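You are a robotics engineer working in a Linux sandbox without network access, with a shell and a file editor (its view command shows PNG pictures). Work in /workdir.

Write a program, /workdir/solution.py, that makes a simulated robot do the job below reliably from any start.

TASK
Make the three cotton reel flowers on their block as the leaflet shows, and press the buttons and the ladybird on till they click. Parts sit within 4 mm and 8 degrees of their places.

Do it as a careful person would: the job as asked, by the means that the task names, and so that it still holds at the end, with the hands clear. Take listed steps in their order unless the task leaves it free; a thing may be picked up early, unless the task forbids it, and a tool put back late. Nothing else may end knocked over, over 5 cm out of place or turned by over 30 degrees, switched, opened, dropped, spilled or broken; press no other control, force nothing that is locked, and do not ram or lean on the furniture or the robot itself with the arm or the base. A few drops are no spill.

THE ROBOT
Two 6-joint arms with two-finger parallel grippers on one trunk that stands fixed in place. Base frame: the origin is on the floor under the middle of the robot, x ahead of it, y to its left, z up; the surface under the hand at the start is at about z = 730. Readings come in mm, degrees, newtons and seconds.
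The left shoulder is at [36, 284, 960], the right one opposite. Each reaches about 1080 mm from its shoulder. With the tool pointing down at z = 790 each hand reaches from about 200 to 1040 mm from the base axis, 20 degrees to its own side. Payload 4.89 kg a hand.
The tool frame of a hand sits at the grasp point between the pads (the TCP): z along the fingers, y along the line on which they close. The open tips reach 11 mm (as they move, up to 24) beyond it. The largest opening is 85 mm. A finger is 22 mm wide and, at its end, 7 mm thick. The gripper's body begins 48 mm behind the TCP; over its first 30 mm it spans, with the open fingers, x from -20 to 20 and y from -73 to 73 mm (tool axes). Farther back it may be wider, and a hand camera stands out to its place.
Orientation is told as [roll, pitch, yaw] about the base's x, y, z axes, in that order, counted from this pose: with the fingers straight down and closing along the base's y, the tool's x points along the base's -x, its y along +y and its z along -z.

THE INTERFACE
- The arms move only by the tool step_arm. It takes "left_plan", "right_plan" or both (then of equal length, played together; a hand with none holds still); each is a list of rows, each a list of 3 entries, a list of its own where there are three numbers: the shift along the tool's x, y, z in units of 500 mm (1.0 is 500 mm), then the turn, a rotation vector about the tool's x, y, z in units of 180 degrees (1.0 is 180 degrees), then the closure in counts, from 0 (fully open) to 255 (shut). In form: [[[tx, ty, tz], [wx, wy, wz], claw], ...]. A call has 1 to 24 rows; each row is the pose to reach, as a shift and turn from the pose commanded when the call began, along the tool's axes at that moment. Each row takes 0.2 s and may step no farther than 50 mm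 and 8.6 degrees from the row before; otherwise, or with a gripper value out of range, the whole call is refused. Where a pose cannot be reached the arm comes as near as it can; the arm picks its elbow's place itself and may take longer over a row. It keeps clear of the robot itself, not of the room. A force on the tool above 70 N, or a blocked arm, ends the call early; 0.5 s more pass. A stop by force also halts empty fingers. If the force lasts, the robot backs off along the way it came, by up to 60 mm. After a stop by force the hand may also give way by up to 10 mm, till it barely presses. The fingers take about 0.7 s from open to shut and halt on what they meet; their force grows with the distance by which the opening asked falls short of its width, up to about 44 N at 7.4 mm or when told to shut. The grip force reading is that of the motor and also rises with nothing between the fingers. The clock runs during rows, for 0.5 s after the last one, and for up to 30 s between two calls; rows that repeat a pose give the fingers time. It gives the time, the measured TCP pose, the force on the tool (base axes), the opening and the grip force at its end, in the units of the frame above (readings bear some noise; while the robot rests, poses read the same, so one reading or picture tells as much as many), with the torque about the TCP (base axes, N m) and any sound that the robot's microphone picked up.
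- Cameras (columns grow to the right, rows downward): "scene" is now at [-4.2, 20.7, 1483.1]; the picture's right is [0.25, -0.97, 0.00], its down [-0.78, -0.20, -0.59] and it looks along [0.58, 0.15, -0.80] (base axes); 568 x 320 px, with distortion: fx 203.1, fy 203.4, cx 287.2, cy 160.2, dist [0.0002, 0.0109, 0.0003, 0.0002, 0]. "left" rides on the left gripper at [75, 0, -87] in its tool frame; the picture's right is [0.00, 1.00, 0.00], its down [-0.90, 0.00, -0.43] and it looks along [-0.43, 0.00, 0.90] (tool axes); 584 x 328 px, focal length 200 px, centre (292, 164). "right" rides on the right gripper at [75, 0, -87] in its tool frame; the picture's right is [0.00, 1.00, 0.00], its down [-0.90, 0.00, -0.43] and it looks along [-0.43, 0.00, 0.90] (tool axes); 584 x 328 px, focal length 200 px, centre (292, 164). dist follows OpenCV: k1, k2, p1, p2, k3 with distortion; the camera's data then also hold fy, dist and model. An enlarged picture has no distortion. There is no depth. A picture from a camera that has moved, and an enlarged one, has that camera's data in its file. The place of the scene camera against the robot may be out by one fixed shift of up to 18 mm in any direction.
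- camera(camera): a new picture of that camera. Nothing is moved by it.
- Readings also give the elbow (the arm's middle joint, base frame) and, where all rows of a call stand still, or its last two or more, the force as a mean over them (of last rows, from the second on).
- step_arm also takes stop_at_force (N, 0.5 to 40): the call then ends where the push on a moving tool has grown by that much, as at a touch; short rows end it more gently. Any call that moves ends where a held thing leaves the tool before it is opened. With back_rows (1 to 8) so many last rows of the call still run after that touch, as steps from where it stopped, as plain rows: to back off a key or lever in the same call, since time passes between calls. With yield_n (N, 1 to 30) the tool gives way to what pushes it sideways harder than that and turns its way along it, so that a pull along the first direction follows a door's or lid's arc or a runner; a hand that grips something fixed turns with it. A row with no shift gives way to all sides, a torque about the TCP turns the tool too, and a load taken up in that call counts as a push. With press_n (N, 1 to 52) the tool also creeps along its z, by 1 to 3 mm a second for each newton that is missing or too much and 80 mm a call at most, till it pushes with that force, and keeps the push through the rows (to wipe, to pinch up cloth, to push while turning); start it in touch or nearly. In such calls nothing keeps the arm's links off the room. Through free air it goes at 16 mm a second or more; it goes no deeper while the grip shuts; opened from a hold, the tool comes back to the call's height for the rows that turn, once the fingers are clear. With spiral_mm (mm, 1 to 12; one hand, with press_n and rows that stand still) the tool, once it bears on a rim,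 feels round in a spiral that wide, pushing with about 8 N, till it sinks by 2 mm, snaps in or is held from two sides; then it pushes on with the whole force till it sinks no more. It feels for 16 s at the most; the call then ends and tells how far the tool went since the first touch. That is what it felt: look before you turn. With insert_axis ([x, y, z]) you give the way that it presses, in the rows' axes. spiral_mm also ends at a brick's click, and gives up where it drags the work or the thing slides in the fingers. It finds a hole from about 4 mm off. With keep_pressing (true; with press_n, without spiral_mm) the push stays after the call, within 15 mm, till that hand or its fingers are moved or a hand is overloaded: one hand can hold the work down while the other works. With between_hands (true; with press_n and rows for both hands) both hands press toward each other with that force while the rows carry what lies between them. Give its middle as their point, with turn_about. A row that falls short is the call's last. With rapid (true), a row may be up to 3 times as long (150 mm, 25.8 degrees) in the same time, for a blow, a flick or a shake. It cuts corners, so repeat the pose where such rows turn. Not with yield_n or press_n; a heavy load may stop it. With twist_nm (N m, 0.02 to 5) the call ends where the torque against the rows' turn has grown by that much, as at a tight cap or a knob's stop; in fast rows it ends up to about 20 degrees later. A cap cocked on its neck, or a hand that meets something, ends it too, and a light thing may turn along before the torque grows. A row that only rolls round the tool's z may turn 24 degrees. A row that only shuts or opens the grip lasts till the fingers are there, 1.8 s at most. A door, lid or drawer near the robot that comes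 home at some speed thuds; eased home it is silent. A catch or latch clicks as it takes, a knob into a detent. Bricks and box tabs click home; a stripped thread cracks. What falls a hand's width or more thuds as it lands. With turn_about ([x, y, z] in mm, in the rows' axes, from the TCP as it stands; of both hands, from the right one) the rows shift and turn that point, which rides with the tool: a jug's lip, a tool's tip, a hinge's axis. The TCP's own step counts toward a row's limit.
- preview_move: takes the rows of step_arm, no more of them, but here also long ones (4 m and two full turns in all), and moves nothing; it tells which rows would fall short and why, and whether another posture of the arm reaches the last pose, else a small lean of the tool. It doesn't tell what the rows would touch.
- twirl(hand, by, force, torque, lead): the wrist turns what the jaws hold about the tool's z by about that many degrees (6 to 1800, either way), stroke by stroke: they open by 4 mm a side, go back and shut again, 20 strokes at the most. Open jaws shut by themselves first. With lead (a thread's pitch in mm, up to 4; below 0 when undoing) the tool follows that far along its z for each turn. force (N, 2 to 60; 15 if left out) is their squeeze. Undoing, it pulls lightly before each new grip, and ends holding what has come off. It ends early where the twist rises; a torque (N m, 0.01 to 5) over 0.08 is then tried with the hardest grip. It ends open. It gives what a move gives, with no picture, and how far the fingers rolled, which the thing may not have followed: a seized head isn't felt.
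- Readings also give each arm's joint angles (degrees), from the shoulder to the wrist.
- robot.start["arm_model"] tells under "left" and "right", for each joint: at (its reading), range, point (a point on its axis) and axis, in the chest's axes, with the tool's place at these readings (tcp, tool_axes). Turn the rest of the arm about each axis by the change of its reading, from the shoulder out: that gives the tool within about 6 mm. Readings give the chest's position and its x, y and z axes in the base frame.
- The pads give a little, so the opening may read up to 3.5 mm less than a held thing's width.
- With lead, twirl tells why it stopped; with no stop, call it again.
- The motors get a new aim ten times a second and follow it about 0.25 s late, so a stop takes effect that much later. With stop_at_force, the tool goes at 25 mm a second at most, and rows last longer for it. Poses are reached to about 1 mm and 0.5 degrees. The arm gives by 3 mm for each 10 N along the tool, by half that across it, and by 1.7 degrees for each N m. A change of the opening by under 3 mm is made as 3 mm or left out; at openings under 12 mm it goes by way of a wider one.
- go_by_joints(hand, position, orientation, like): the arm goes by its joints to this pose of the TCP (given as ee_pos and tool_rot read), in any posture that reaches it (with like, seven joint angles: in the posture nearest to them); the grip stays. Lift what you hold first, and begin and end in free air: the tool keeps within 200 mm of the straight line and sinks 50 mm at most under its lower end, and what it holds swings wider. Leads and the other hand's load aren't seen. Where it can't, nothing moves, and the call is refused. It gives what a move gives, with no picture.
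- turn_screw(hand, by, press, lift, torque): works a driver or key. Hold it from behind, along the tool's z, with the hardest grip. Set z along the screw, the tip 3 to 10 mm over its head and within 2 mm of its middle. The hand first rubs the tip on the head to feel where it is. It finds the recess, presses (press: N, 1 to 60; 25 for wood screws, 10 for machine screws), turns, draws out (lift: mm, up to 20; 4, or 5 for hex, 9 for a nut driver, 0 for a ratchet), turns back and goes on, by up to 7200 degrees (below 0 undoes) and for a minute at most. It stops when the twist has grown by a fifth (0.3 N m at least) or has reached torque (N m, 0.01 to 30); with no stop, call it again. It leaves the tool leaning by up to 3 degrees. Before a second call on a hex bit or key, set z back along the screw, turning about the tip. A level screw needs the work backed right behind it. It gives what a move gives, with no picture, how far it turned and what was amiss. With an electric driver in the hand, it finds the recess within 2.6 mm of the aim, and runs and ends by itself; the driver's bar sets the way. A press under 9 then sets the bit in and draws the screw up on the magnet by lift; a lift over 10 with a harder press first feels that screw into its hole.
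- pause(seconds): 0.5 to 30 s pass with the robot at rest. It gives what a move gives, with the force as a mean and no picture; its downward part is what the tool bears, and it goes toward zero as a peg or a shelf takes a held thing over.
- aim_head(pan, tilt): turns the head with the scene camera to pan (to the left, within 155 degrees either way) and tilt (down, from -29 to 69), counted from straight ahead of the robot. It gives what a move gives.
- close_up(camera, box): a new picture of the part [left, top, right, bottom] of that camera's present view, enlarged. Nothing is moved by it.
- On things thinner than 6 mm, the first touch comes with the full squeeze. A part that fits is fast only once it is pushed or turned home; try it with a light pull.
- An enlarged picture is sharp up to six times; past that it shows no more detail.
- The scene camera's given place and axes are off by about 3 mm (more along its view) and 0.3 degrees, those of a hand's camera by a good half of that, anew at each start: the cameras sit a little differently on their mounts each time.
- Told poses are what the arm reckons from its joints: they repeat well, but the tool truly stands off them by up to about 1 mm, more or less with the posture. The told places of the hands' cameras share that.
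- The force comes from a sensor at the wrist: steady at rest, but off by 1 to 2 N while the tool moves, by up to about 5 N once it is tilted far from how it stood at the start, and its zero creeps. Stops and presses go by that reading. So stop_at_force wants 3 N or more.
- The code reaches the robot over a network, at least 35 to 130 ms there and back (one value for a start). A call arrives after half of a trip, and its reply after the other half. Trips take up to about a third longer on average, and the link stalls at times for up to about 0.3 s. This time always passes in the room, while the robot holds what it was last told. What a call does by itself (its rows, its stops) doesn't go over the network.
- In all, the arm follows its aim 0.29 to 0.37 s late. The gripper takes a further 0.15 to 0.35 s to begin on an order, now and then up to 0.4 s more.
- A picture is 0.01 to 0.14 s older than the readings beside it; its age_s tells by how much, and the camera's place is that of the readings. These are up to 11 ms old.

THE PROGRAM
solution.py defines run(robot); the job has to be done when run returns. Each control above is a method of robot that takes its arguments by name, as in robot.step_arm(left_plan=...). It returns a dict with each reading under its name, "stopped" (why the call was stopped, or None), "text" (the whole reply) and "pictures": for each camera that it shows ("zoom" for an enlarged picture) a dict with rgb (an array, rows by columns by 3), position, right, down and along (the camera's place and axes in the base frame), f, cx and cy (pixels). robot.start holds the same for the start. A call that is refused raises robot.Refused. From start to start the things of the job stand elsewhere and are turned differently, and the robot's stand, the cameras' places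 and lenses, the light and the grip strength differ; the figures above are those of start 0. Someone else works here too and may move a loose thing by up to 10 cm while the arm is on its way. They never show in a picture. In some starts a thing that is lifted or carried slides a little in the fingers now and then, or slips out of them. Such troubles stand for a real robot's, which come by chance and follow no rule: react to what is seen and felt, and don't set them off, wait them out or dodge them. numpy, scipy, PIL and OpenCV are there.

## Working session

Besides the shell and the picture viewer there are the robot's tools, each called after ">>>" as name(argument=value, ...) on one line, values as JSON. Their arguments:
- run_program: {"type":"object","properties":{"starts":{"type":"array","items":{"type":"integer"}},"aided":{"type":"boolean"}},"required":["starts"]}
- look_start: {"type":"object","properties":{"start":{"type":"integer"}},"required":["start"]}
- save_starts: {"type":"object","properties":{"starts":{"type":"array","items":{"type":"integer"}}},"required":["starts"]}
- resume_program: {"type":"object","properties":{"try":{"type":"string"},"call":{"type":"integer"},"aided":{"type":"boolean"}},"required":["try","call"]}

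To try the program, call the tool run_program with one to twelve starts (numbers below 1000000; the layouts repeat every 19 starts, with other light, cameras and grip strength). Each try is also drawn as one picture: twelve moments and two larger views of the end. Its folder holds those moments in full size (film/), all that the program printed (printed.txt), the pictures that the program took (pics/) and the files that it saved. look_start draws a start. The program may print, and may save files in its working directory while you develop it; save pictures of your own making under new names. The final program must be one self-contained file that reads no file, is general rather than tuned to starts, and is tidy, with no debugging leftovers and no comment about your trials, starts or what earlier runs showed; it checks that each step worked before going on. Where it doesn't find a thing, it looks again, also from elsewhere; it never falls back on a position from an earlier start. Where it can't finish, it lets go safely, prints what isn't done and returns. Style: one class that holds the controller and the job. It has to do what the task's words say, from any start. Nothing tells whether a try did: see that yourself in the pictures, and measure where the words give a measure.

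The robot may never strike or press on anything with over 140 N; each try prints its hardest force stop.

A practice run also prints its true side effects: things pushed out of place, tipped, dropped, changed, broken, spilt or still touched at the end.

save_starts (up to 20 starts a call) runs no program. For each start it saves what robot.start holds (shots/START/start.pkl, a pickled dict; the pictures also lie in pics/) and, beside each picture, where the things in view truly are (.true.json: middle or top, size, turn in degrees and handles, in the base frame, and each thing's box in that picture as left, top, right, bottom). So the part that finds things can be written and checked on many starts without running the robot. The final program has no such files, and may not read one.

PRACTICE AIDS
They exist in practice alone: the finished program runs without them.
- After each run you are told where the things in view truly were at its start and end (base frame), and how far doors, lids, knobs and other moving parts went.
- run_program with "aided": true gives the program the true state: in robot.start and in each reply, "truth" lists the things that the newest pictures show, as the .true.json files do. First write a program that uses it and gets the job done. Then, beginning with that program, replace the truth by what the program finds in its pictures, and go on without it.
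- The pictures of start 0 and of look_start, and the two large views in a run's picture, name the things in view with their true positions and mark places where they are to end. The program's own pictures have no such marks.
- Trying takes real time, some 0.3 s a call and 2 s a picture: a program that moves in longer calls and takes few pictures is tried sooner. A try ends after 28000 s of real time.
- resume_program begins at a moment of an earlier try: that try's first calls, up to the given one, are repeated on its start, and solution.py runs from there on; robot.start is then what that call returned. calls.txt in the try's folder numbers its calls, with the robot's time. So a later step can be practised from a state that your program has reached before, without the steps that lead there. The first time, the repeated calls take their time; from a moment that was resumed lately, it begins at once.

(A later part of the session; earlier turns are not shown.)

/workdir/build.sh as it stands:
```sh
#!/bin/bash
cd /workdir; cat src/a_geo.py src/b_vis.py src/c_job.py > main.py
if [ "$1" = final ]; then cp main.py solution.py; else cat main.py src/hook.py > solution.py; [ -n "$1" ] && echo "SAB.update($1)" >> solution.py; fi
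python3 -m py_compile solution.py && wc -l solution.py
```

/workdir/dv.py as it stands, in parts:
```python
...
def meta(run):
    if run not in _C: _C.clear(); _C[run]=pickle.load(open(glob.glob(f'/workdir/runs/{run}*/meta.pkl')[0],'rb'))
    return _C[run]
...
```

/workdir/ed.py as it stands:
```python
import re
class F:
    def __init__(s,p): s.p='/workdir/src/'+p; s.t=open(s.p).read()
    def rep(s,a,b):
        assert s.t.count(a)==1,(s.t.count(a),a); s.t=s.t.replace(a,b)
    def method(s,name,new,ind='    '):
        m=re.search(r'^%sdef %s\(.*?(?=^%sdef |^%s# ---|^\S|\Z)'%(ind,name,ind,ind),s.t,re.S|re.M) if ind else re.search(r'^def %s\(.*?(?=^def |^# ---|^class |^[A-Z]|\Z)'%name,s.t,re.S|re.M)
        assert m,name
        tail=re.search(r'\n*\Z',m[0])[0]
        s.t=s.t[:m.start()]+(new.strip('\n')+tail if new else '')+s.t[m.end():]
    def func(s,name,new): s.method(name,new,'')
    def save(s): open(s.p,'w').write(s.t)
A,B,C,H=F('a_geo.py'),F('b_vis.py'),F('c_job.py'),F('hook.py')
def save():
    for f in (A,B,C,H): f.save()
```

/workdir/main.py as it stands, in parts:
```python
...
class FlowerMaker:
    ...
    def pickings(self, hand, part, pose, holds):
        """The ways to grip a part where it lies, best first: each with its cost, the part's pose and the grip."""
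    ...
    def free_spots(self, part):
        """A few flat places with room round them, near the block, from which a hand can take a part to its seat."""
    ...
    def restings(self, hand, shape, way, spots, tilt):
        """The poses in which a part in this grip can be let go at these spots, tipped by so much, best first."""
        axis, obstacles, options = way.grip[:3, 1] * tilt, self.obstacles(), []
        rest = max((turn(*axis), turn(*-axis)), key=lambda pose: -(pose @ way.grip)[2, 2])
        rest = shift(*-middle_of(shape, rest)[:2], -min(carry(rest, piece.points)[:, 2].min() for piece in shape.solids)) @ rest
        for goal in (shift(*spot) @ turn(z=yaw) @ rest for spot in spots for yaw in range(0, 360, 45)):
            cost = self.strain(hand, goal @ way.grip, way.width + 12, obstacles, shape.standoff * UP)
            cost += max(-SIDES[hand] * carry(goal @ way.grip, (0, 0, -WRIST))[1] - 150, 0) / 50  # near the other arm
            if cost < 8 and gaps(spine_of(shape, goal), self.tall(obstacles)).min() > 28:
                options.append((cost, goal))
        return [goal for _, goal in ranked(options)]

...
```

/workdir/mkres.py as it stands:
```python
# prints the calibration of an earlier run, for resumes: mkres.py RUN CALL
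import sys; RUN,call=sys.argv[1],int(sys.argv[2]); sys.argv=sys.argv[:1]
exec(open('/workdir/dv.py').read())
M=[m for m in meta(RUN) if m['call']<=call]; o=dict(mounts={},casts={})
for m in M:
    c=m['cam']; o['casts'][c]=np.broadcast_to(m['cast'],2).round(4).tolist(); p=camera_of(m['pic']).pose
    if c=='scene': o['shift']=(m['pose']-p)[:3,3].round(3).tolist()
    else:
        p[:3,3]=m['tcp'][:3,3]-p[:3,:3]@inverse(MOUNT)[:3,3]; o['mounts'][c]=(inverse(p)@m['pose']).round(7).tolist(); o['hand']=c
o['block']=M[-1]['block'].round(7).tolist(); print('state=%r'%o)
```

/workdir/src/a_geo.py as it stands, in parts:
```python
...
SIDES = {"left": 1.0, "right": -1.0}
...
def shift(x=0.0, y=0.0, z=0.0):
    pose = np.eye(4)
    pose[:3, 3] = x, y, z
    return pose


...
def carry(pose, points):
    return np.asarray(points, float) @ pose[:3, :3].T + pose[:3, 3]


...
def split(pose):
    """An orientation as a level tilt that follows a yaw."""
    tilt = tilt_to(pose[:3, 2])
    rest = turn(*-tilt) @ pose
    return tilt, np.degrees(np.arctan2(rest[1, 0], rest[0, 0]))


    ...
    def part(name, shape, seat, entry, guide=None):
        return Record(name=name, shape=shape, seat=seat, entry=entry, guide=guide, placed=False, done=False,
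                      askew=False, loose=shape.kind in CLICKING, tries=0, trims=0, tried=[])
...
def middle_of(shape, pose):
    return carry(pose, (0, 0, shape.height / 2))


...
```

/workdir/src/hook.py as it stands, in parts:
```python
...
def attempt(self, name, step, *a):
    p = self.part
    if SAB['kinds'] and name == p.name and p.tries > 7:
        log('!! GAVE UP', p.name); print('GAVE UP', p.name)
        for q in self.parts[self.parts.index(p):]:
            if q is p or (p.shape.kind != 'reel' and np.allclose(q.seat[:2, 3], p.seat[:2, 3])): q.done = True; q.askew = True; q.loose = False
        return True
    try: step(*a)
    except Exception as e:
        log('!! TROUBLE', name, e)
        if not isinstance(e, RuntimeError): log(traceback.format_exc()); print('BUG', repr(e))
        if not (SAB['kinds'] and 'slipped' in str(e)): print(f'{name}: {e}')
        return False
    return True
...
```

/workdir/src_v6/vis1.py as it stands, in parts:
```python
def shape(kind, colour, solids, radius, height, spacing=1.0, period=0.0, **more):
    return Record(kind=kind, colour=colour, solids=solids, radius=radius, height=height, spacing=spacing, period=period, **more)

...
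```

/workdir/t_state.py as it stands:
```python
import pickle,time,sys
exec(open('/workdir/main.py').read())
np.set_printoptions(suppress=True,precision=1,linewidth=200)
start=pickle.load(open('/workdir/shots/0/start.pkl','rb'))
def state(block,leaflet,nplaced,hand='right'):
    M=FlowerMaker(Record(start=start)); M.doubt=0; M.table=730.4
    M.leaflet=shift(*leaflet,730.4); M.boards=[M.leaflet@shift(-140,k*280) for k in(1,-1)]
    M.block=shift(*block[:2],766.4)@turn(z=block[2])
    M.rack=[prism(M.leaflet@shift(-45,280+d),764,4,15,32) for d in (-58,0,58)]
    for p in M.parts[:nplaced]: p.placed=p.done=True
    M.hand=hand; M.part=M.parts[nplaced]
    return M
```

```bash
cd /workdir && grep -m1 "block <P" runs/043_start91/log.txt; cat > t_x.py <<'E'
exec(open('t_state.py').read())
M=state((459,133,42),(618,100),2,'left'); part=M.parts[2]; pose=M.block@part.seat
spots=M.free_spots(part); print(spots)
for hand in SIDES:
  for lean in (0,56,64,72,70,90,110):
    g=[h for h in part.shape.holds+part.shape.turning if abs(h.lean)==lean]
    P=M.pickings(hand,part,pose,g)
    print(hand,lean,len(P),[(round(c,1),len(M.restings(hand,part.shape,w,spots,90))) for c,w in P[:4]])
E
python3 t_x.py
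```

```text
  block <P [458.9 132.8 765.8] t0.0 y41.9> leaflet <P [622.2 100.5 729.8] t0.0 y1.0> shift [-7.6 -3.2 -9. ] table 729.8
[array([368. , 230. , 730.4]), array([518. ,  -4. , 730.4]), array([488. , -30. , 730.4]), array([518. ,  22. , 730.4])]
left 0 30 [(np.float64(0.0), 0), (np.float64(0.0), 0), (np.float64(0.0), 0), (np.float64(0.0), 0)]
left 56 534 [(np.float64(6.8), 0), (np.float64(6.8), 0), (np.float64(6.8), 0), (np.float64(6.8), 0)]
left 64 444 [(np.float64(6.8), 0), (np.float64(6.8), 0), (np.float64(6.8), 0), (np.float64(6.8), 0)]
left 72 239 [(np.float64(6.8), 0), (np.float64(6.8), 0), (np.float64(6.8), 0), (np.float64(6.8), 0)]
left 70 107 [(np.float64(2.1), 0), (np.float64(2.1), 0), (np.float64(2.1), 0), (np.float64(2.1), 0)]
left 90 0 []
left 110 0 []
right 0 30 [(np.float64(0.0), 0), (np.float64(0.0), 0), (np.float64(0.0), 0), (np.float64(0.0), 0)]
right 56 387 [(np.float64(6.8), 0), (np.float64(6.8), 0), (np.float64(6.8), 0), (np.float64(6.9), 0)]
right 64 314 [(np.float64(6.8), 0), (np.float64(6.8), 0), (np.float64(6.8), 0), (np.float64(6.9), 0)]
right 72 112 [(np.float64(6.8), 0), (np.float64(7.1), 0), (np.float64(7.6), 0), (np.float64(7.7), 0)]
right 70 53 [(np.float64(2.1), 0), (np.float64(2.1), 0), (np.float64(2.7), 0), (np.float64(2.7), 0)]
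right 90 0 []
right 110 0 []
```

```bash
cd /workdir && cat > e1.py <<'E'
from ed import *
C.rep('''        rest = shift(*-middle_of(shape, rest)[:2], -min(carry(rest, piece.points)[:, 2].min() for piece in shape.solids)) @ rest
''','''        lowest = min(carry(rest, piece.points)[:, 2].min() for piece in shape.solids)
        drop = 3 if shape.kind == "stem" else 0  # the fingers may touch down before so thin a part
        rest = shift(*-middle_of(shape, rest)[:2], drop - lowest) @ rest
''')
save()
E
python3 e1.py && ./build.sh "$(python3 mkres.py 042_start91 462), skip=1, placed=True, only=('stem',), upto=2" && python3 t_x.py
```

```text
1953 solution.py
[array([368. , 230. , 730.4]), array([518. ,  -4. , 730.4]), array([488. , -30. , 730.4]), array([518. ,  22. , 730.4])]
left 0 30 [(np.float64(0.0), 0), (np.float64(0.0), 0), (np.float64(0.0), 0), (np.float64(0.0), 0)]
left 56 534 [(np.float64(6.8), 1), (np.float64(6.8), 1), (np.float64(6.8), 1), (np.float64(6.8), 0)]
left 64 444 [(np.float64(6.8), 8), (np.float64(6.8), 9), (np.float64(6.8), 9), (np.float64(6.8), 8)]
left 72 239 [(np.float64(6.8), 8), (np.float64(6.8), 11), (np.float64(6.8), 9), (np.float64(6.8), 8)]
left 70 107 [(np.float64(2.1), 16), (np.float64(2.1), 12), (np.float64(2.1), 12), (np.float64(2.1), 12)]
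left 90 0 []
left 110 0 []
right 0 30 [(np.float64(0.0), 0), (np.float64(0.0), 0), (np.float64(0.0), 0), (np.float64(0.0), 0)]
right 56 387 [(np.float64(6.8), 4), (np.float64(6.8), 4), (np.float64(6.8), 5), (np.float64(6.9), 5)]
right 64 314 [(np.float64(6.8), 9), (np.float64(6.8), 9), (np.float64(6.8), 9), (np.float64(6.9), 8)]
right 72 112 [(np.float64(6.8), 10), (np.float64(7.1), 9), (np.float64(7.6), 13), (np.float64(7.7), 13)]
right 70 53 [(np.float64(2.1), 13), (np.float64(2.1), 14), (np.float64(2.7), 13), (np.float64(2.7), 14)]
right 90 0 []
right 110 0 []
```

>>> resume_program(try="042_start91", call=462, aided=true)

```text
start 91: the program ran to its end; ended at 794 s after 121 calls; force stops 0; side effects: none; picture: runs/044_start91/film.png
truly, at the start (base frame, mm): flower block middle [459.0, 134.0, 751.0], turned 42.0 degrees; short green stem middle [569.0, 321.0, 801.0], turned 91.0 degrees; pink cotton reel middle [506.0, 332.0, 758.0], turned 146.0 degrees; pink tin flower middle [563.0, -202.0, 744.0], turned -96.0 degrees; long green stem middle [568.0, 437.0, 828.0], turned 91.0 degrees; purple cotton reel middle [485.0, 436.0, 758.0], turned 87.0 degrees; purple tin flower middle [520.0, -293.0, 741.0], turned 97.0 degrees; medium green stem middle [569.0, 379.0, 814.0], turned 91.0 degrees; orange cotton reel middle [437.0, 371.0, 758.0], turned -59.0 degrees; orange tin flower middle [335.0, -246.0, 741.0], turned 171.0 degrees; yellow button middle [484.0, -92.0, 743.0], turned -86.0 degrees; yellow button middle [411.0, -259.0, 743.0], turned 77.0 degrees; yellow button middle [641.0, -190.0, 735.0], turned -162.0 degrees; wooden ladybird middle [414.0, -104.0, 745.0], turned -18.0 degrees; flower leaflet middle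 [714.0, 101.0, 863.0], turned -89.0 degrees; stem board middle [473.0, 378.0, 747.0], turned -89.0 degrees
truly, at the end (base frame, mm): flower block middle [459.0, 134.0, 751.0], turned 42.0 degrees; short green stem middle [398.0, 79.0, 799.0], turned 102.0 degrees; pink cotton reel middle [506.0, 332.0, 758.0], turned 146.0 degrees; pink tin flower middle [563.0, -202.0, 744.0], turned -96.0 degrees; long green stem middle [459.0, 133.0, 827.0], turned 73.0 degrees; purple cotton reel middle [485.0, 436.0, 758.0], turned 87.0 degrees; purple tin flower middle [520.0, -293.0, 741.0], turned 97.0 degrees; medium green stem middle [569.0, 379.0, 814.0], turned 91.0 degrees; orange cotton reel middle [437.0, 371.0, 758.0], turned -59.0 degrees; orange tin flower middle [335.0, -246.0, 741.0], turned 171.0 degrees; yellow button middle [484.0, -92.0, 743.0], turned -86.0 degrees; yellow button middle [411.0, -259.0, 743.0], turned 77.0 degrees; yellow button middle [641.0, -190.0, 735.0], turned -162.0 degrees; wooden ladybird middle [414.0, -104.0, 745.0], turned -18.0 degrees
All three flowers and the ladybird are in place.
```

```bash
cd /workdir && grep -v "block <P\|things" runs/044_start91/log.txt | cut -c1-170 | head -80
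```

```text
- feel <T [458.4 133.1 980. ] t0.3 y-70.6> 5.00 15.00 = 0.37
> survey view #10 left
> check long stem #10 left
  > measure long stem #10 left
    > track_block (view view) #18 left
      - find_block (view view) = True
      = True
    > inspect long stem (view view) #18 left
      ~ refine stem [4, 6] by [-0.2  0.9  0.6] [-0.5  0.4 -0. ] share 0.55 err [-0.3 -0.3  0.9] tilt 0.7/180 yaw 0.0
      = (<P [458.8 132.8 742.4] t0.7 y41.9> 0.55)
    = (<P [458.8 132.8 742.4] t0.7 y41.9> <P [458.9 132.8 741.8] t0.0 y41.9> (view view))
  > restage long stem <P [458.8 132.8 742.4] t0.7 y41.9> #18 left
    > pick long stem <T [465.8 113.7 836.4] t69.4 y-70.8> #20 left
      ~ refine stem [8] by [0.1 0.1 0. ] [-0. -0.  0.] share 0.49 err [-0.1 -0.2  0.9] tilt 0.7/180 yaw 0.0
      - feel <T [466.  113.8 836.4] t69.4 y-70.7> = 1.05
      - feel <T [466.5 114.7 906.4] t69.4 y-70.5> 5.00 15.00 = 0.75
      = True
    > set_down [8] #28 left
      #38 {'stop_at_force': 5.0} [391.7, 223.8, 756.3] F [-0.4, 0.0, 0.4] op 8.0 stopped in row 15 (left hand): the force on the tool changed by as much as was asked; the
      - feel <T [391.2 223.8 741.1] t20.0 y22.5> 3.00 = 15.16
      > let_go 70 #38 left
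        - feel <T [391.6 223.8 826.3] t20.0 y22.5> 5.00 10.00 = 0.73
    > survey None #40 left
      !! MOVED long green stem [459. 134. 826.] [401. 227. 734.] 90
    = True
> fit long stem #46 left
  > locate long stem #46 left
    > examine stem [387.1 220.5 743.8] #46 left
      - trace_stem stem (view view view) [387.1 220.5 743.8] = (<P [323.5 194.9 733.7] t90.0 y-170.4> 0.89)
      = <P [323.5 194.9 733.7] t90.0 y-170.4>
    > survey None #56 left
    = <P [323.5 194.9 733.7] t90.0 y-170.4>
  > pick long stem <T [449.9 247.1 758.2] t18.0 y-157.5> #62 left
    ~ refine stem [20] by [-0.1  0.3 -0. ] [-0.  0.  0.] share 0.86 err [ 0.4  0.5 -0.4] tilt 90.0/90 yaw 0.0
    - feel <T [449.7 247.4 758.2] t18.0 y-157.5> = 0.86
    #69 {'stop_at_force': 4.0} [449.7, 247.9, 756.2] F [0.2, -0.9, -0.6] op 22.4 stopped in row 4 (left hand): the force on the tool changed by as much as was asked; the 
    - feel <T [449.7 247.4 755.2] t18.0 y-157.5> 1.00 4.00 = 1.14
    - feel <T [449.7 247.9 826.4] t18.0 y-157.4> 5.00 15.00 = 0.44
    = True
  > insert long stem #71 left
    > find_mouth long stem #71 left
      > track_block (view view) #81 left
        - find_block (view view) = True
        = True
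      = [459.  133.2 765.8]
    > check_grip #86 left
      ~ held stem 25 by [-0.2  0.  -0.2] [0.1 0.2 0. ] share 0.94 err [-0.2  0.  -0.2] tilt 0.2/0 yaw 0.0
    > lower long stem <P [459.  133.2 741.8] t0.0 y-62.9> [459.  133.2 765.8] [0. 0. 0.] #87 left
      - feel <T [473.5 115.6 890.9] t71.9 y-50.2> 1.50 4.00 = 0.52
      - feel <T [473.3 115.4 883.6] t72.0 y-50.2> 3.00 = 0.15
      = True
    = <P [459.  133.2 741.8] t0.0 y-62.9>
  > settle long stem <P [459.  133.2 741.8] t0.0 y-62.9> #91 left
    #92 {'stop_at_force': 5} [473.4, 115.6, 879.0] F [-1.8, -2.8, -0.9] op 8.0 stopped in row 3 (left hand): the force on the tool changed by as much as was asked; the c 
    - feel <T [473.3 115.4 876.9] t72.0 y-50.2> 4.00 5 = 2.08
    > press_home long stem #92 left
    > let_go 49.00 #92 left
      - feel <T [473.4 115.6 938. ] t72.1 y-50.3> 5.00 10.00 = 0.20
> check long stem #94 left
  > measure long stem #94 left
    > track_block (view view) #102 left
      - find_block (view view) = True
      = True
    > inspect long stem (view view) #102 left
      ~ refine stem [26, 28] by [0.1 0.  0. ] [ 0. -0.  0.] share 0.82 err [-0.  -0.1 -0.7] tilt 0.0/0 yaw 0.0
      = (<P [459.  133.  741.8] t0.0 y42.0> 0.82)
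    = (<P [459.  133.  741.8] t0.0 y42.0> <P [458.8 132.9 741.8] t0.0 y42.0> (view view))
> check short stem #102 left
  > measure short stem #102 left
    > track_block (view view) #111 left
      - find_block (view view) = True
      = True
    > inspect short stem (view view) #111 left
      ~ refine stem [30, 32] by [ 0.3  0.5 -0.3] [-0.2  0.3  0. ] share 0.68 err [ 0.1 -0.1 -0.6] tilt 0.4/0 yaw 0.0
      = (<P [398.1  78.5 741.4] t0.4 y42.0> 0.68)
    = (<P [398.1  78.5 741.4] t0.4 y42.0> <P [397.8  78.4 741.8] t0.0 y42.0> (view view))
> check long stem #111 left
  > measure long stem #111 left
    > track_block (view view) #119 left
      - find_block (view view) = True
```

```bash
cd /workdir && sed -i 's/p.tries > 7:/p.tries > 9:/' src/hook.py && ./build.sh "kinds=('stem',), only=('stem',)"
```

```text
1953 solution.py
```

>>> run_program(starts=[88,90,91,94,96,97,98,99], aided=true)

```text
start 88: the program ran to its end; ended at 1012 s after 845 calls; force stops 0; side effects: rf stem b on the floor; picture: runs/045_start88/film.png
truly, at the start (base frame, mm): flower block middle [431.0, 260.0, 751.0], turned 35.0 degrees; short green stem middle [535.0, 472.0, 801.0], turned 90.0 degrees; pink cotton reel middle [477.0, 538.0, 758.0], turned 11.0 degrees; pink tin flower middle [557.0, -117.0, 744.0], turned 62.0 degrees; long green stem middle [535.0, 588.0, 828.0], turned 90.0 degrees; purple cotton reel middle [413.0, 536.0, 758.0], turned 14.0 degrees; purple tin flower middle [460.0, -61.0, 744.0], turned 166.0 degrees; medium green stem middle [535.0, 530.0, 814.0], turned 90.0 degrees; orange tin flower middle [525.0, 19.0, 744.0], turned 90.0 degrees; yellow button middle [462.0, 61.0, 743.0], turned -101.0 degrees; yellow button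 middle [485.0, -145.0, 735.0], turned -141.0 degrees; yellow button middle [388.0, -103.0, 743.0], turned -160.0 degrees; wooden ladybird middle [388.0, 16.0, 745.0], turned 1.0 degrees; flower leaflet middle [676.0, 250.0, 863.0], turned -90.0 degrees; petal board middle [440.0, -30.0, 734.0], turned -90.0 degrees; stem board middle [440.0, 530.0, 747.0], turned -90.0 degrees
truly, at the end (base frame, mm): flower block middle [431.0, 260.0, 751.0], turned 35.0 degrees; short green stem middle [364.0, 213.0, 799.0], turned -13.0 degrees; pink cotton reel middle [477.0, 538.0, 758.0], turned 11.0 degrees; pink tin flower middle [557.0, -117.0, 744.0], turned 62.0 degrees; purple cotton reel middle [413.0, 536.0, 758.0], turned 14.0 degrees; purple tin flower middle [460.0, -61.0, 744.0], turned 166.0 degrees; medium green stem middle [498.0, 307.0, 813.0], turned 80.0 degrees; orange cotton reel middle [369.0, 649.0, 754.0], turned 159.0 degrees; orange tin flower middle [525.0, 19.0, 744.0], turned 90.0 degrees; yellow button middle [462.0, 61.0, 743.0], turned -101.0 degrees; yellow button middle [485.0, -145.0, 735.0], turned -141.0 degrees; yellow button middle [388.0, -103.0, 743.0], turned -160.0 degrees; wooden ladybird middle [388.0, 16.0, 745.0], turned 1.0 degrees
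long stem: it was not found
long stem: it was not found
long stem: it was not found
long stem: it was not found
long stem: it was not found
long stem: it was not found
long stem: it was not found
long stem: it was not found
GAVE UP long stem
GAVE UP long stem
Not done: long stem

start 90: the program ran to its end; ended at 609 s after 435 calls; force stops 0; side effects: none; picture: runs/045_start90/film.png
truly, at the start (base frame, mm): flower block middle [406.0, 176.0, 751.0], turned -160.0 degrees; short green stem middle [534.0, 372.0, 801.0], turned 90.0 degrees; pink cotton reel middle [374.0, 505.0, 758.0], turned 24.0 degrees; pink tin flower middle [589.0, -157.0, 741.0], turned -127.0 degrees; long green stem middle [535.0, 488.0, 828.0], turned 90.0 degrees; purple cotton reel middle [329.0, 368.0, 758.0], turned 147.0 degrees; purple tin flower middle [478.0, -194.0, 744.0], turned -163.0 degrees; medium green stem middle [535.0, 430.0, 814.0], turned 90.0 degrees; orange cotton reel middle [309.0, 497.0, 758.0], turned -35.0 degrees; orange tin flower middle [469.0, -18.0, 740.0], turned -152.0 degrees; yellow button middle [286.0, -162.0, 741.0], turned 101.0 degrees; yellow button middle [392.0, -248.0, 735.0], turned -40.0 degrees; yellow button middle [311.0, -248.0, 735.0], turned -32.0 degrees; wooden ladybird middle [542.0, -45.0, 745.0], turned 3.0 degrees; flower leaflet middle [676.0, 150.0, 863.0], turned -90.0 degrees; stem board middle [440.0, 430.0, 747.0], turned -90.0 degrees
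truly, at the end (base frame, mm): flower block middle [406.0, 176.0, 751.0], turned -160.0 degrees; short green stem middle [483.0, 203.0, 799.0], turned 4.0 degrees; pink cotton reel middle [374.0, 505.0, 758.0], turned 24.0 degrees; pink tin flower middle [589.0, -157.0, 741.0], turned -127.0 degrees; long green stem middle [406.0, 175.0, 826.0], turned 178.0 degrees; purple cotton reel middle [329.0, 368.0, 758.0], turned 147.0 degrees; purple tin flower middle [478.0, -194.0, 744.0], turned -163.0 degrees; medium green stem middle [329.0, 148.0, 813.0], turned 43.0 degrees; orange cotton reel middle [309.0, 497.0, 758.0], turned -35.0 degrees; orange tin flower middle [469.0, -18.0, 740.0], turned -152.0 degrees; yellow button middle [286.0, -162.0, 741.0], turned 101.0 degrees; yellow button middle [392.0, -248.0, 735.0], turned -40.0 degrees; yellow button middle [311.0, -248.0, 735.0], turned -32.0 degrees; wooden ladybird middle [542.0, -45.0, 745.0], turned 3.0 degrees
All three flowers and the ladybird are in place.

start 91: the program ran to its end; ended at 803 s after 585 calls; force stops 0; side effects: none; picture: runs/045_start91/film.png
truly, at the start (base frame, mm): flower block middle [459.0, 134.0, 751.0], turned 42.0 degrees; short green stem middle [569.0, 321.0, 801.0], turned 91.0 degrees; pink cotton reel middle [506.0, 332.0, 758.0], turned 146.0 degrees; pink tin flower middle [563.0, -202.0, 744.0], turned -96.0 degrees; long green stem middle [568.0, 437.0, 828.0], turned 91.0 degrees; purple cotton reel middle [485.0, 436.0, 758.0], turned 87.0 degrees; purple tin flower middle [520.0, -293.0, 741.0], turned 97.0 degrees; medium green stem middle [569.0, 379.0, 814.0], turned 91.0 degrees; orange cotton reel middle [437.0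, 371.0, 758.0], turned -59.0 degrees; orange tin flower middle [335.0, -246.0, 741.0], turned 171.0 degrees; yellow button middle [484.0, -92.0, 743.0], turned -86.0 degrees; yellow button middle [411.0, -259.0, 743.0], turned 77.0 degrees; yellow button middle [641.0, -190.0, 735.0], turned -162.0 degrees; wooden ladybird middle [414.0, -104.0, 745.0], turned -18.0 degrees; flower leaflet middle [714.0, 101.0, 863.0], turned -89.0 degrees; stem board middle [473.0, 378.0, 747.0], turned -89.0 degrees
truly, at the end (base frame, mm): flower block middle [459.0, 133.0, 751.0], turned 42.0 degrees; short green stem middle [398.0, 78.0, 799.0], turned 143.0 degrees; pink cotton reel middle [506.0, 332.0, 758.0], turned 146.0 degrees; pink tin flower middle [563.0, -202.0, 744.0], turned -96.0 degrees; long green stem middle [459.0, 133.0, 826.0], turned 128.0 degrees; purple cotton reel middle [485.0, 436.0, 758.0], turned 87.0 degrees; purple tin flower middle [520.0, -293.0, 741.0], turned 97.0 degrees; medium green stem middle [520.0, 187.0, 812.0], turned 101.0 degrees; orange cotton reel middle [437.0, 371.0, 758.0], turned -59.0 degrees; orange tin flower middle [335.0, -246.0, 741.0], turned 171.0 degrees; yellow button middle [484.0, -92.0, 743.0], turned -86.0 degrees; yellow button middle [411.0, -259.0, 743.0], turned 77.0 degrees; yellow button middle [641.0, -190.0, 735.0], turned -162.0 degrees; wooden ladybird middle [414.0, -104.0, 745.0], turned -18.0 degrees
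short stem: the fingers did not close on it
All three flowers and the ladybird are in place.

start 94: the program ran to its end; ended at 590 s after 418 calls; force stops 0; side effects: none; picture: runs/045_start94/film.png
truly, at the start (base frame, mm): flower block middle [436.0, 71.0, 751.0], turned 47.0 degrees; short green stem middle [535.0, 272.0, 801.0], turned 90.0 degrees; pink cotton reel middle [385.0, 343.0, 758.0], turned -166.0 degrees; pink tin flower middle [468.0, -299.0, 744.0], turned 98.0 degrees; long green stem middle [535.0, 388.0, 828.0], turned 90.0 degrees; purple cotton reel middle [307.0, 287.0, 758.0], turned -113.0 degrees; purple tin flower middle [631.0, -220.0, 736.0], turned 28.0 degrees; medium green stem middle [535.0, 330.0, 814.0], turned 90.0 degrees; orange cotton reel middle [329.0, 475.0, 750.0], turned 118.0 degrees; orange tin flower middle [525.0, -181.0, 744.0], turned 90.0 degrees; yellow button middle [385.0, -116.0, 735.0], turned 4.0 degrees; yellow button middle [541.0, -327.0, 743.0], turned -81.0 degrees; yellow button middle [310.0, -287.0, 743.0], turned 125.0 degrees; wooden ladybird middle [348.0, -188.0, 745.0], turned 17.0 degrees; flower leaflet middle [676.0, 50.0, 863.0], turned -90.0 degrees; petal board middle [440.0, -230.0, 734.0], turned -90.0 degrees
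truly, at the end (base frame, mm): flower block middle [436.0, 71.0, 751.0], turned 47.0 degrees; short green stem middle [379.0, 11.0, 799.0], turned 131.0 degrees; pink cotton reel middle [385.0, 343.0, 758.0], turned -166.0 degrees; pink tin flower middle [468.0, -299.0, 744.0], turned 98.0 degrees; long green stem middle [436.0, 71.0, 826.0], turned 62.0 degrees; purple cotton reel middle [307.0, 287.0, 758.0], turned -113.0 degrees; purple tin flower middle [631.0, -220.0, 736.0], turned 28.0 degrees; medium green stem middle [492.0, 130.0, 813.0], turned -117.0 degrees; orange cotton reel middle [329.0, 475.0, 750.0], turned 118.0 degrees; orange tin flower middle [525.0, -181.0, 744.0], turned 90.0 degrees; yellow button middle [385.0, -116.0, 735.0], turned 4.0 degrees; yellow button middle [541.0, -327.0, 743.0], turned -81.0 degrees; yellow button middle [310.0, -287.0, 743.0], turned 125.0 degrees; wooden ladybird middle [348.0, -188.0, 745.0], turned 17.0 degrees
All three flowers and the ladybird are in place.

start 96: the program ran to its end; ended at 510 s after 364 calls; force stops 0; side effects: none; picture: runs/045_start96/film.png
truly, at the start (base frame, mm): flower block middle [465.0, 153.0, 751.0], turned -98.0 degrees; short green stem middle [570.0, 366.0, 801.0], turned 91.0 degrees; pink cotton reel middle [518.0, 442.0, 758.0], turned 85.0 degrees; pink tin flower middle [635.0, -229.0, 742.0], turned -8.0 degrees; long green stem middle [568.0, 482.0, 828.0], turned 91.0 degrees; purple cotton reel middle [505.0, 493.0, 758.0], turned 77.0 degrees; purple tin flower middle [507.0, -244.0, 742.0], turned -148.0 degrees; medium green stem middle [569.0, 424.0, 814.0], turned 91.0 degrees; orange cotton reel middle [354.0, 391.0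, 758.0], turned -158.0 degrees; orange tin flower middle [563.0, -53.0, 744.0], turned -110.0 degrees; yellow button middle [367.0, -73.0, 743.0], turned 59.0 degrees; yellow button middle [611.0, -115.0, 743.0], turned -97.0 degrees; yellow button middle [560.0, -123.0, 743.0], turned -130.0 degrees; wooden ladybird middle [432.0, -32.0, 743.0], turned 61.0 degrees; flower leaflet middle [717.0, 147.0, 863.0], turned -89.0 degrees; stem board middle [474.0, 422.0, 747.0], turned -89.0 degrees
truly, at the end (base frame, mm): flower block middle [465.0, 153.0, 751.0], turned -98.0 degrees; short green stem middle [476.0, 234.0, 799.0], turned 80.0 degrees; pink cotton reel middle [518.0, 442.0, 758.0], turned 85.0 degrees; pink tin flower middle [635.0, -229.0, 742.0], turned -8.0 degrees; long green stem middle [465.0, 153.0, 826.0], turned -133.0 degrees; purple cotton reel middle [505.0, 493.0, 758.0], turned 76.0 degrees; purple tin flower middle [507.0, -244.0, 742.0], turned -148.0 degrees; medium green stem middle [454.0, 72.0, 813.0], turned -90.0 degrees; orange cotton reel middle [354.0, 391.0, 758.0], turned -158.0 degrees; orange tin flower middle [563.0, -53.0, 744.0], turned -110.0 degrees; yellow button middle [367.0, -73.0, 743.0], turned 59.0 degrees; yellow button middle [611.0, -115.0, 743.0], turned -97.0 degrees; yellow button middle [560.0, -123.0, 743.0], turned -130.0 degrees; wooden ladybird middle [432.0, -32.0, 743.0], turned 61.0 degrees
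All three flowers and the ladybird are in place.

start 97: the program ran to its end; ended at 519 s after 376 calls; force stops 0; side effects: none; picture: runs/045_start97/film.png
truly, at the start (base frame, mm): flower block middle [508.0, 80.0, 751.0], turned 33.0 degrees; short green stem middle [635.0, 322.0, 801.0], turned 90.0 degrees; pink cotton reel middle [553.0, 401.0, 758.0], turned -46.0 degrees; pink tin flower middle [656.0, -293.0, 740.0], turned 178.0 degrees; long green stem middle [635.0, 438.0, 828.0], turned 90.0 degrees; purple cotton reel middle [561.0, 526.0, 750.0], turned 171.0 degrees; purple tin flower middle [507.0, -265.0, 744.0], turned 62.0 degrees; medium green stem middle [635.0, 380.0, 814.0], turned 90.0 degrees; orange cotton reel middle [530.0, 456.0, 758.0], turned 100.0 degrees; orange tin flower middle [625.0, -131.0, 744.0], turned 90.0 degrees; yellow button middle [385.0, -74.0, 735.0], turned -80.0 degrees; yellow button middle [470.0, -142.0, 743.0], turned -147.0 degrees; yellow button middle [721.0, -179.0, 735.0], turned -68.0 degrees; wooden ladybird middle [465.0, -75.0, 743.0], turned -169.0 degrees; flower leaflet middle [776.0, 100.0, 863.0], turned -90.0 degrees; petal board middle [540.0, -180.0, 734.0], turned -90.0 degrees
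truly, at the end (base frame, mm): flower block middle [508.0, 80.0, 751.0], turned 33.0 degrees; short green stem middle [439.0, 35.0, 799.0], turned 21.0 degrees; pink cotton reel middle [553.0, 401.0, 758.0], turned -46.0 degrees; pink tin flower middle [656.0, -293.0, 740.0], turned 178.0 degrees; long green stem middle [507.0, 80.0, 826.0], turned 135.0 degrees; purple cotton reel middle [561.0, 526.0, 750.0], turned 171.0 degrees; purple tin flower middle [507.0, -265.0, 744.0], turned 62.0 degrees; medium green stem middle [576.0, 125.0, 813.0], turned -113.0 degrees; orange cotton reel middle [530.0, 456.0, 758.0], turned 100.0 degrees; orange tin flower middle [625.0, -131.0, 744.0], turned 90.0 degrees; yellow button middle [385.0, -74.0, 735.0], turned -80.0 degrees; yellow button middle [470.0, -142.0, 743.0], turned -147.0 degrees; yellow button middle [721.0, -179.0, 735.0], turned -68.0 degrees; wooden ladybird middle [465.0, -75.0, 743.0], turned -169.0 degrees
All three flowers and the ladybird are in place.

start 98: the program ran to its end; ended at 1675 s after 1454 calls; force stops 0; side effects: none; picture: runs/045_start98/film.png
truly, at the start (base frame, mm): flower block middle [556.0, 203.0, 751.0], turned 104.0 degrees; short green stem middle [634.0, 422.0, 801.0], turned 90.0 degrees; pink cotton reel middle [550.0, 617.0, 745.0], turned 168.0 degrees; pink tin flower middle [591.0, -184.0, 743.0], turned 5.0 degrees; long green stem middle [635.0, 538.0, 828.0], turned 90.0 degrees; purple cotton reel middle [407.0, 534.0, 758.0], turned 49.0 degrees; purple tin flower middle [449.0, -76.0, 744.0], turned 32.0 degrees; medium green stem middle [635.0, 480.0, 814.0], turned 90.0 degrees; orange cotton reel middle [462.0,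 628.0, 750.0], turned -24.0 degrees; orange tin flower middle [561.0, -34.0, 744.0], turned -112.0 degrees; yellow button middle [451.0, 12.0, 743.0], turned -67.0 degrees; yellow button middle [633.0, -58.0, 743.0], turned -168.0 degrees; yellow button middle [424.0, -185.0, 741.0], turned 93.0 degrees; wooden ladybird middle [634.0, 28.0, 743.0], turned 85.0 degrees; flower leaflet middle [776.0, 200.0, 863.0], turned -90.0 degrees; petal board middle [540.0, -80.0, 734.0], turned -90.0 degrees
truly, at the end (base frame, mm): flower block middle [556.0, 203.0, 751.0], turned 104.0 degrees; short green stem middle [626.0, 127.0, 734.0], turned 13.0 degrees; pink cotton reel middle [550.0, 617.0, 745.0], turned 168.0 degrees; pink tin flower middle [591.0, -184.0, 743.0], turned 5.0 degrees; long green stem middle [556.0, 203.0, 826.0], turned -35.0 degrees; purple cotton reel middle [407.0, 534.0, 758.0], turned 49.0 degrees; purple tin flower middle [449.0, -76.0, 744.0], turned 32.0 degrees; medium green stem middle [535.0, 282.0, 813.0], turned 21.0 degrees; orange cotton reel middle [462.0, 628.0, 750.0], turned -24.0 degrees; orange tin flower middle [561.0, -34.0, 744.0], turned -112.0 degrees; yellow button middle [451.0, 12.0, 743.0], turned -67.0 degrees; yellow button middle [633.0, -58.0, 743.0], turned -168.0 degrees; yellow button middle [424.0, -185.0, 741.0], turned 93.0 degrees; wooden ladybird middle [634.0, 28.0, 743.0], turned 85.0 degrees
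short stem: it was not found
short stem: it was not found
short stem: it was not found
short stem: it was not found
short stem: it was not found
short stem: it was not found
short stem: it was not found
short stem: it was not found
GAVE UP short stem
long stem: it did not go on
GAVE UP short stem
Not done: short stem

start 99: the program ran to its end; ended at 552 s after 400 calls; force stops 0; side effects: none; picture: runs/045_start99/film.png
truly, at the start (base frame, mm): flower block middle [407.0, 110.0, 751.0], turned 130.0 degrees; short green stem middle [535.0, 322.0, 801.0], turned 90.0 degrees; pink cotton reel middle [426.0, 523.0, 750.0], turned 44.0 degrees; pink tin flower middle [588.0, -171.0, 742.0], turned -46.0 degrees; long green stem middle [535.0, 438.0, 828.0], turned 90.0 degrees; purple cotton reel middle [326.0, 497.0, 754.0], turned -55.0 degrees; purple tin flower middle [569.0, -276.0, 744.0], turned 63.0 degrees; medium green stem middle [535.0, 380.0, 814.0], turned 90.0 degrees; orange cotton reel middle [326.0, 435.0, 758.0], turned -119.0 degrees; orange tin flower middle [313.0, -107.0, 744.0], turned 51.0 degrees; yellow button middle [419.0, -75.0, 741.0], turned 168.0 degrees; yellow button middle [385.0, -165.0, 743.0], turned -80.0 degrees; yellow button middle [425.0, -294.0, 735.0], turned -90.0 degrees; wooden ladybird middle [470.0, -74.0, 743.0], turned -128.0 degrees; flower leaflet middle [676.0, 100.0, 863.0], turned -90.0 degrees; petal board middle [440.0, -180.0, 734.0], turned -90.0 degrees
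truly, at the end (base frame, mm): flower block middle [407.0, 110.0, 751.0], turned 130.0 degrees; short green stem middle [459.0, 47.0, 799.0], turned 9.0 degrees; pink cotton reel middle [426.0, 523.0, 750.0], turned 44.0 degrees; pink tin flower middle [588.0, -171.0, 742.0], turned -46.0 degrees; long green stem middle [407.0, 110.0, 826.0], turned 25.0 degrees; purple cotton reel middle [326.0, 497.0, 754.0], turned -54.0 degrees; purple tin flower middle [569.0, -276.0, 744.0], turned 63.0 degrees; medium green stem middle [354.0, 174.0, 813.0], turned -151.0 degrees; orange cotton reel middle [326.0, 435.0, 758.0], turned -119.0 degrees; orange tin flower middle [313.0, -107.0, 744.0], turned 51.0 degrees; yellow button middle [419.0, -75.0, 741.0], turned 168.0 degrees; yellow button middle [385.0, -165.0, 743.0], turned -80.0 degrees; yellow button middle [425.0, -294.0, 735.0], turned -90.0 degrees; wooden ladybird middle [470.0, -74.0, 743.0], turned -128.0 degrees
All three flowers and the ladybird are in place.
```

```bash
cd /workdir && sed -n 13,75p runs/045_start98/log.txt | grep -v "block <P" | cut -c1-330; grep -n -B28 "did not go on" runs/045_start98/log.txt | cut -c1-200 | head -70; python3 - <<'E'
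exec(open('dv.py').read().split("if __name__")[0])
M=meta('045_start98'); print([(m['n'],m['call'],m['cam'][0]) for m in M[28:62]])
E
```

```text
> fit short stem #57 left
  > locate short stem #57 left
    > examine stem [638.5 424.6 805.9] #57 left
      - trace_stem stem (view view view) [638.5 424.6 805.9] = (<P [634.4 422.  742.9] t0.1 y0.0> 0.66)
      = <P [634.4 422.  742.9] t0.1 y0.0>
    > survey None #67 left
      things pu[444 -74]1341 pu[404 530]619 pi[ 587 -181]1157 pi[548 620]877 re[628  26]502 or[556 -33]1269 or[455 619]912 ye[763 714]32384 ye[632 -58]468 ye[450  13]476 ye[ 421 -184]463 gr[638 540]160 gr[638 482]132 gr[638 425]103
    = <P [634.4 422.  742.9] t0.1 y0.0>
  > pick short stem <T [634.2 422.  827.1] t0.1 y45.0> #73 left
    ~ refine stem [30] by [-0.1  0.2  0. ] [ 0.  0. -0.] share 0.76 err [ 0.1  0.2 -1.1] tilt 0.1/0 yaw 0.0
    - feel <T [634.1 422.2 827.2] t0.1 y45.0> = 0.37
    - feel <T [634.1 421.9 897. ] t0.1 y45.0> 5.00 15.00 = 0.21
    = True
  > insert short stem #81 left
    > find_mouth short stem #81 left
      !! SABOTAGE short stem row 1 of 9 [610.5, 114.3, 895.6]
      #89 {} [610.5, 114.3, 895.6] F [0.3, -0.5, -0.6] op 0.0 sabotage []
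!! TROUBLE short stem it slipped out of the fingers
> recover #89 left
  - feel <T [610.5 114.2 935.6] t0.5 y-15.4> 5.00 10.00 = 0.82
  > survey None #91 left
    things pu[444 -74]1313 pu[404 530]617 pi[ 587 -181]1148 pi[548 620]875 re[629  26]496 or[556 -33]1269 or[455 619]912 ye[763 714]32397 ye[632 -58]472 ye[450  13]474 ye[ 421 -184]465 gr[638 540]160 gr[640 483]130
> fit short stem #97 left
  > locate short stem #97 left
    > examine stem [639.7 483.4 819.3] #97 left
      - trace_stem stem (view view view) [639.7 483.4 819.3] = (None 0.00)
    > survey view #112 left
      things pu[444 -75]1347 pu[404 530]624 pi[ 587 -181]1154 pi[548 620]877 re[629  26]502 or[556 -33]1267 or[455 619]918 ye[763 714]32356 ye[632 -58]472 ye[450  13]474 ye[ 421 -184]468 gr[638 540]160 gr[638 482]132
    > examine stem [638.  482.2 820.1] #112 left
      - trace_stem stem (view view view) [638.  482.2 820.1] = (None 0.00)
    > examine stem [638.3 540.4 834.2] #121 left
      - trace_stem stem (view view view) [638.3 540.4 834.2] = (None 0.00)
    > examine stem [636.6 482.6 787.1] #133 left
      - trace_stem stem (view view view) [636.6 482.6 787.1] = (None 0.00)
    > examine stem [622.5 140.3 743.9] #145 left
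      - trace_stem stem (view view view) [622.5 140.3 743.9] = (None 0.00)
    > examine stem [795.  599.5 743.9] #175 left
    > examine stem [655.8 594.6 743.9] #181 left
      - trace_stem stem (view view view) [655.8 594.6 743.9] = (None 0.00)
    > examine stem [734.6 397.  743.9] #194 left
      - trace_stem stem (view view view) [734.6 397.  743.9] = (None 0.00)
    > examine stem [793.  450.4 743.9] #203 left
      - trace_stem stem (view view view) [793.  450.4 743.9] = (None 0.00)
    > examine stem [717.6 431.8 743.9] #216 left
      - trace_stem stem (view view view) [717.6 431.8 743.9] = (None 0.00)
!! TROUBLE short stem it was not found
> recover #225 left
  > survey None #225 left
    things pu[444 -75]1371 pu[404 530]621 pi[ 587 -181]1170 pi[548 620]875 re[629  26]500 or[556 -33]1280 or[455 619]912 ye[763 714]32358 ye[632 -58]468 ye[450  13]472 ye[ 421 -184]465 gr[638 540]160 gr[638 482]132
> fit short stem #231 left
  > locate short stem #231 left
    > examine stem [638.  482.2 820.1] #231 left
      - trace_stem stem (view view view) [638.  482.2 820.1] = (None 0.00)
    > survey view #246 left
      things pu[445 -74]1343 pu[404 530]617 pi[ 586 -181]1154 pi[548 620]873 re[629  26]496 or[556 -33]1263 or[455 619]916 ye[763 714]32369 ye[632 -58]468 ye[450  13]472 ye[ 421 -185]472 gr[638 540]160 gr[640 484]130
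    > examine stem [639.8 483.5 819.3] #246 left
      - trace_stem stem (view view view) [639.8 483.5 819.3] = (None 0.00)
    > examine stem [638.3 540.4 834.2] #255 left
341-      !! SLID long stem tool frame [1.  0.3 0.3] tilt 76 73 pic 397
342-      > track_block (view view) #1210 left
343-        - find_block (view view) = True
344-        = True
345-      = [555.9 202.8 765.9]
346-    > check_grip #1214 left
347-      !! SLID long stem tool frame [1.2 0.  0.4] tilt 3 0 pic 398
348-      ~ held stem 398 by [-0.   0.1 -0.1] [-0.1  0.2 -0. ] share 0.91 err [ 0.2 -0.7 -1. ] tilt 0.3/3 yaw 0.0
349-    > lower long stem <P [555.9 202.8 741.9] t0.0 y59.4> [555.9 202.8 765.9] [0. 0. 0.] #1215 left
350-      #1221 {'stop_at_force': 4.0} [561.3, 183.1, 841.7] F [0.4, 0.6, 0.7] op 8.0 stopped in row 6 (left hand): the force on the tool changed by as much as was asked; the c []
351-      - feel <T [561.7 183.  830.5] t72.7 y-73.4> 1.50 4.00 = 11.17
352-      = False
353-    > lower long stem <P [555.9 202.8 741.9] t0.0 y59.4> [555.9 202.8 765.9] [ 1.3 -0.3  0. ] #1222 left
354-      #1226 {'stop_at_force': 4.0} [563.1, 182.6, 842.1] F [0.5, 0.7, 0.9] op 8.0 stopped in row 5 (left hand): the force on the tool changed by as much as was asked; the c []
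355-      - feel <T [563.  182.7 830.5] t72.7 y-73.4> 1.50 4.00 = 11.57
356-      = False
357-    > lower long stem <P [555.9 202.8 741.9] t0.0 y59.4> [555.9 202.8 765.9] [-1.3  0.3  0. ] #1227 left
358-      #1233 {'stop_at_force': 4.0} [560.0, 182.8, 842.0] F [0.6, 0.5, 0.4] op 8.0 stopped in row 6 (left hand): the force on the tool changed by as much as was asked; the c []
359-      - feel <T [560.4 183.3 830.5] t72.7 y-73.4> 1.50 4.00 = 11.49
360-      = False
361-    > lower long stem <P [555.9 202.8 741.9] t0.0 y59.4> [555.9 202.8 765.9] [0.9 0.9 0. ] #1234 left
362-      #1240 {'stop_at_force': 4.0} [562.6, 183.9, 841.9] F [0.3, 0.2, 0.9] op 8.0 stopped in row 6 (left hand): the force on the tool changed by as much as was asked; the c []
363-      - feel <T [562.6 184.  830.5] t72.7 y-73.4> 1.50 4.00 = 11.37
364-      = False
365-    > lower long stem <P [555.9 202.8 741.9] t0.0 y59.4> [555.9 202.8 765.9] [-0.9 -0.9  0. ] #1241 left
366-      #1247 {'stop_at_force': 4.0} [560.8, 182.1, 841.9] F [0.3, -0.5, 0.0] op 8.0 stopped in row 6 (left hand): the force on the tool changed by as much as was asked; the c []
367-      - feel <T [560.8 182.1 830.5] t72.7 y-73.4> 1.50 4.00 = 11.37
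368-      = False
369:!! TROUBLE long stem it did not go on
[(28, 72, 's'), (29, 73, 's'), (30, 78, 'l'), (31, 85, 'l'), (32, 86, 'l'), (33, 94, 's'), (34, 95, 's'), (35, 96, 's'), (36, 97, 's'), (37, 100, 'l'), (38, 103, 'l'), (39, 106, 'l'), (40, 109, 's'), (41, 110, 's'), (42, 111, 's'), (43, 112, 's'), (44, 115, 'l'), (45, 118, 'l'), (46, 121, 'l'), (47, 124, 'l'), (48, 127, 'l'), (49, 130, 'l'), (50, 133, 'l'), (51, 136, 'l'), (52, 139, 'l'), (53, 142, 'l'), (54, 145, 'l'), (55, 148, 'l'), (56, 151, 'l'), (57, 154, 'l'), (58, 160, 'r'), (59, 163, 'r'), (60, 166, 'r'), (61, 169, 'r')]
```

```bash
cd /workdir && python3 dv.py 045_start98 35 54 55 56 57 398
```

```text
(no output)
```

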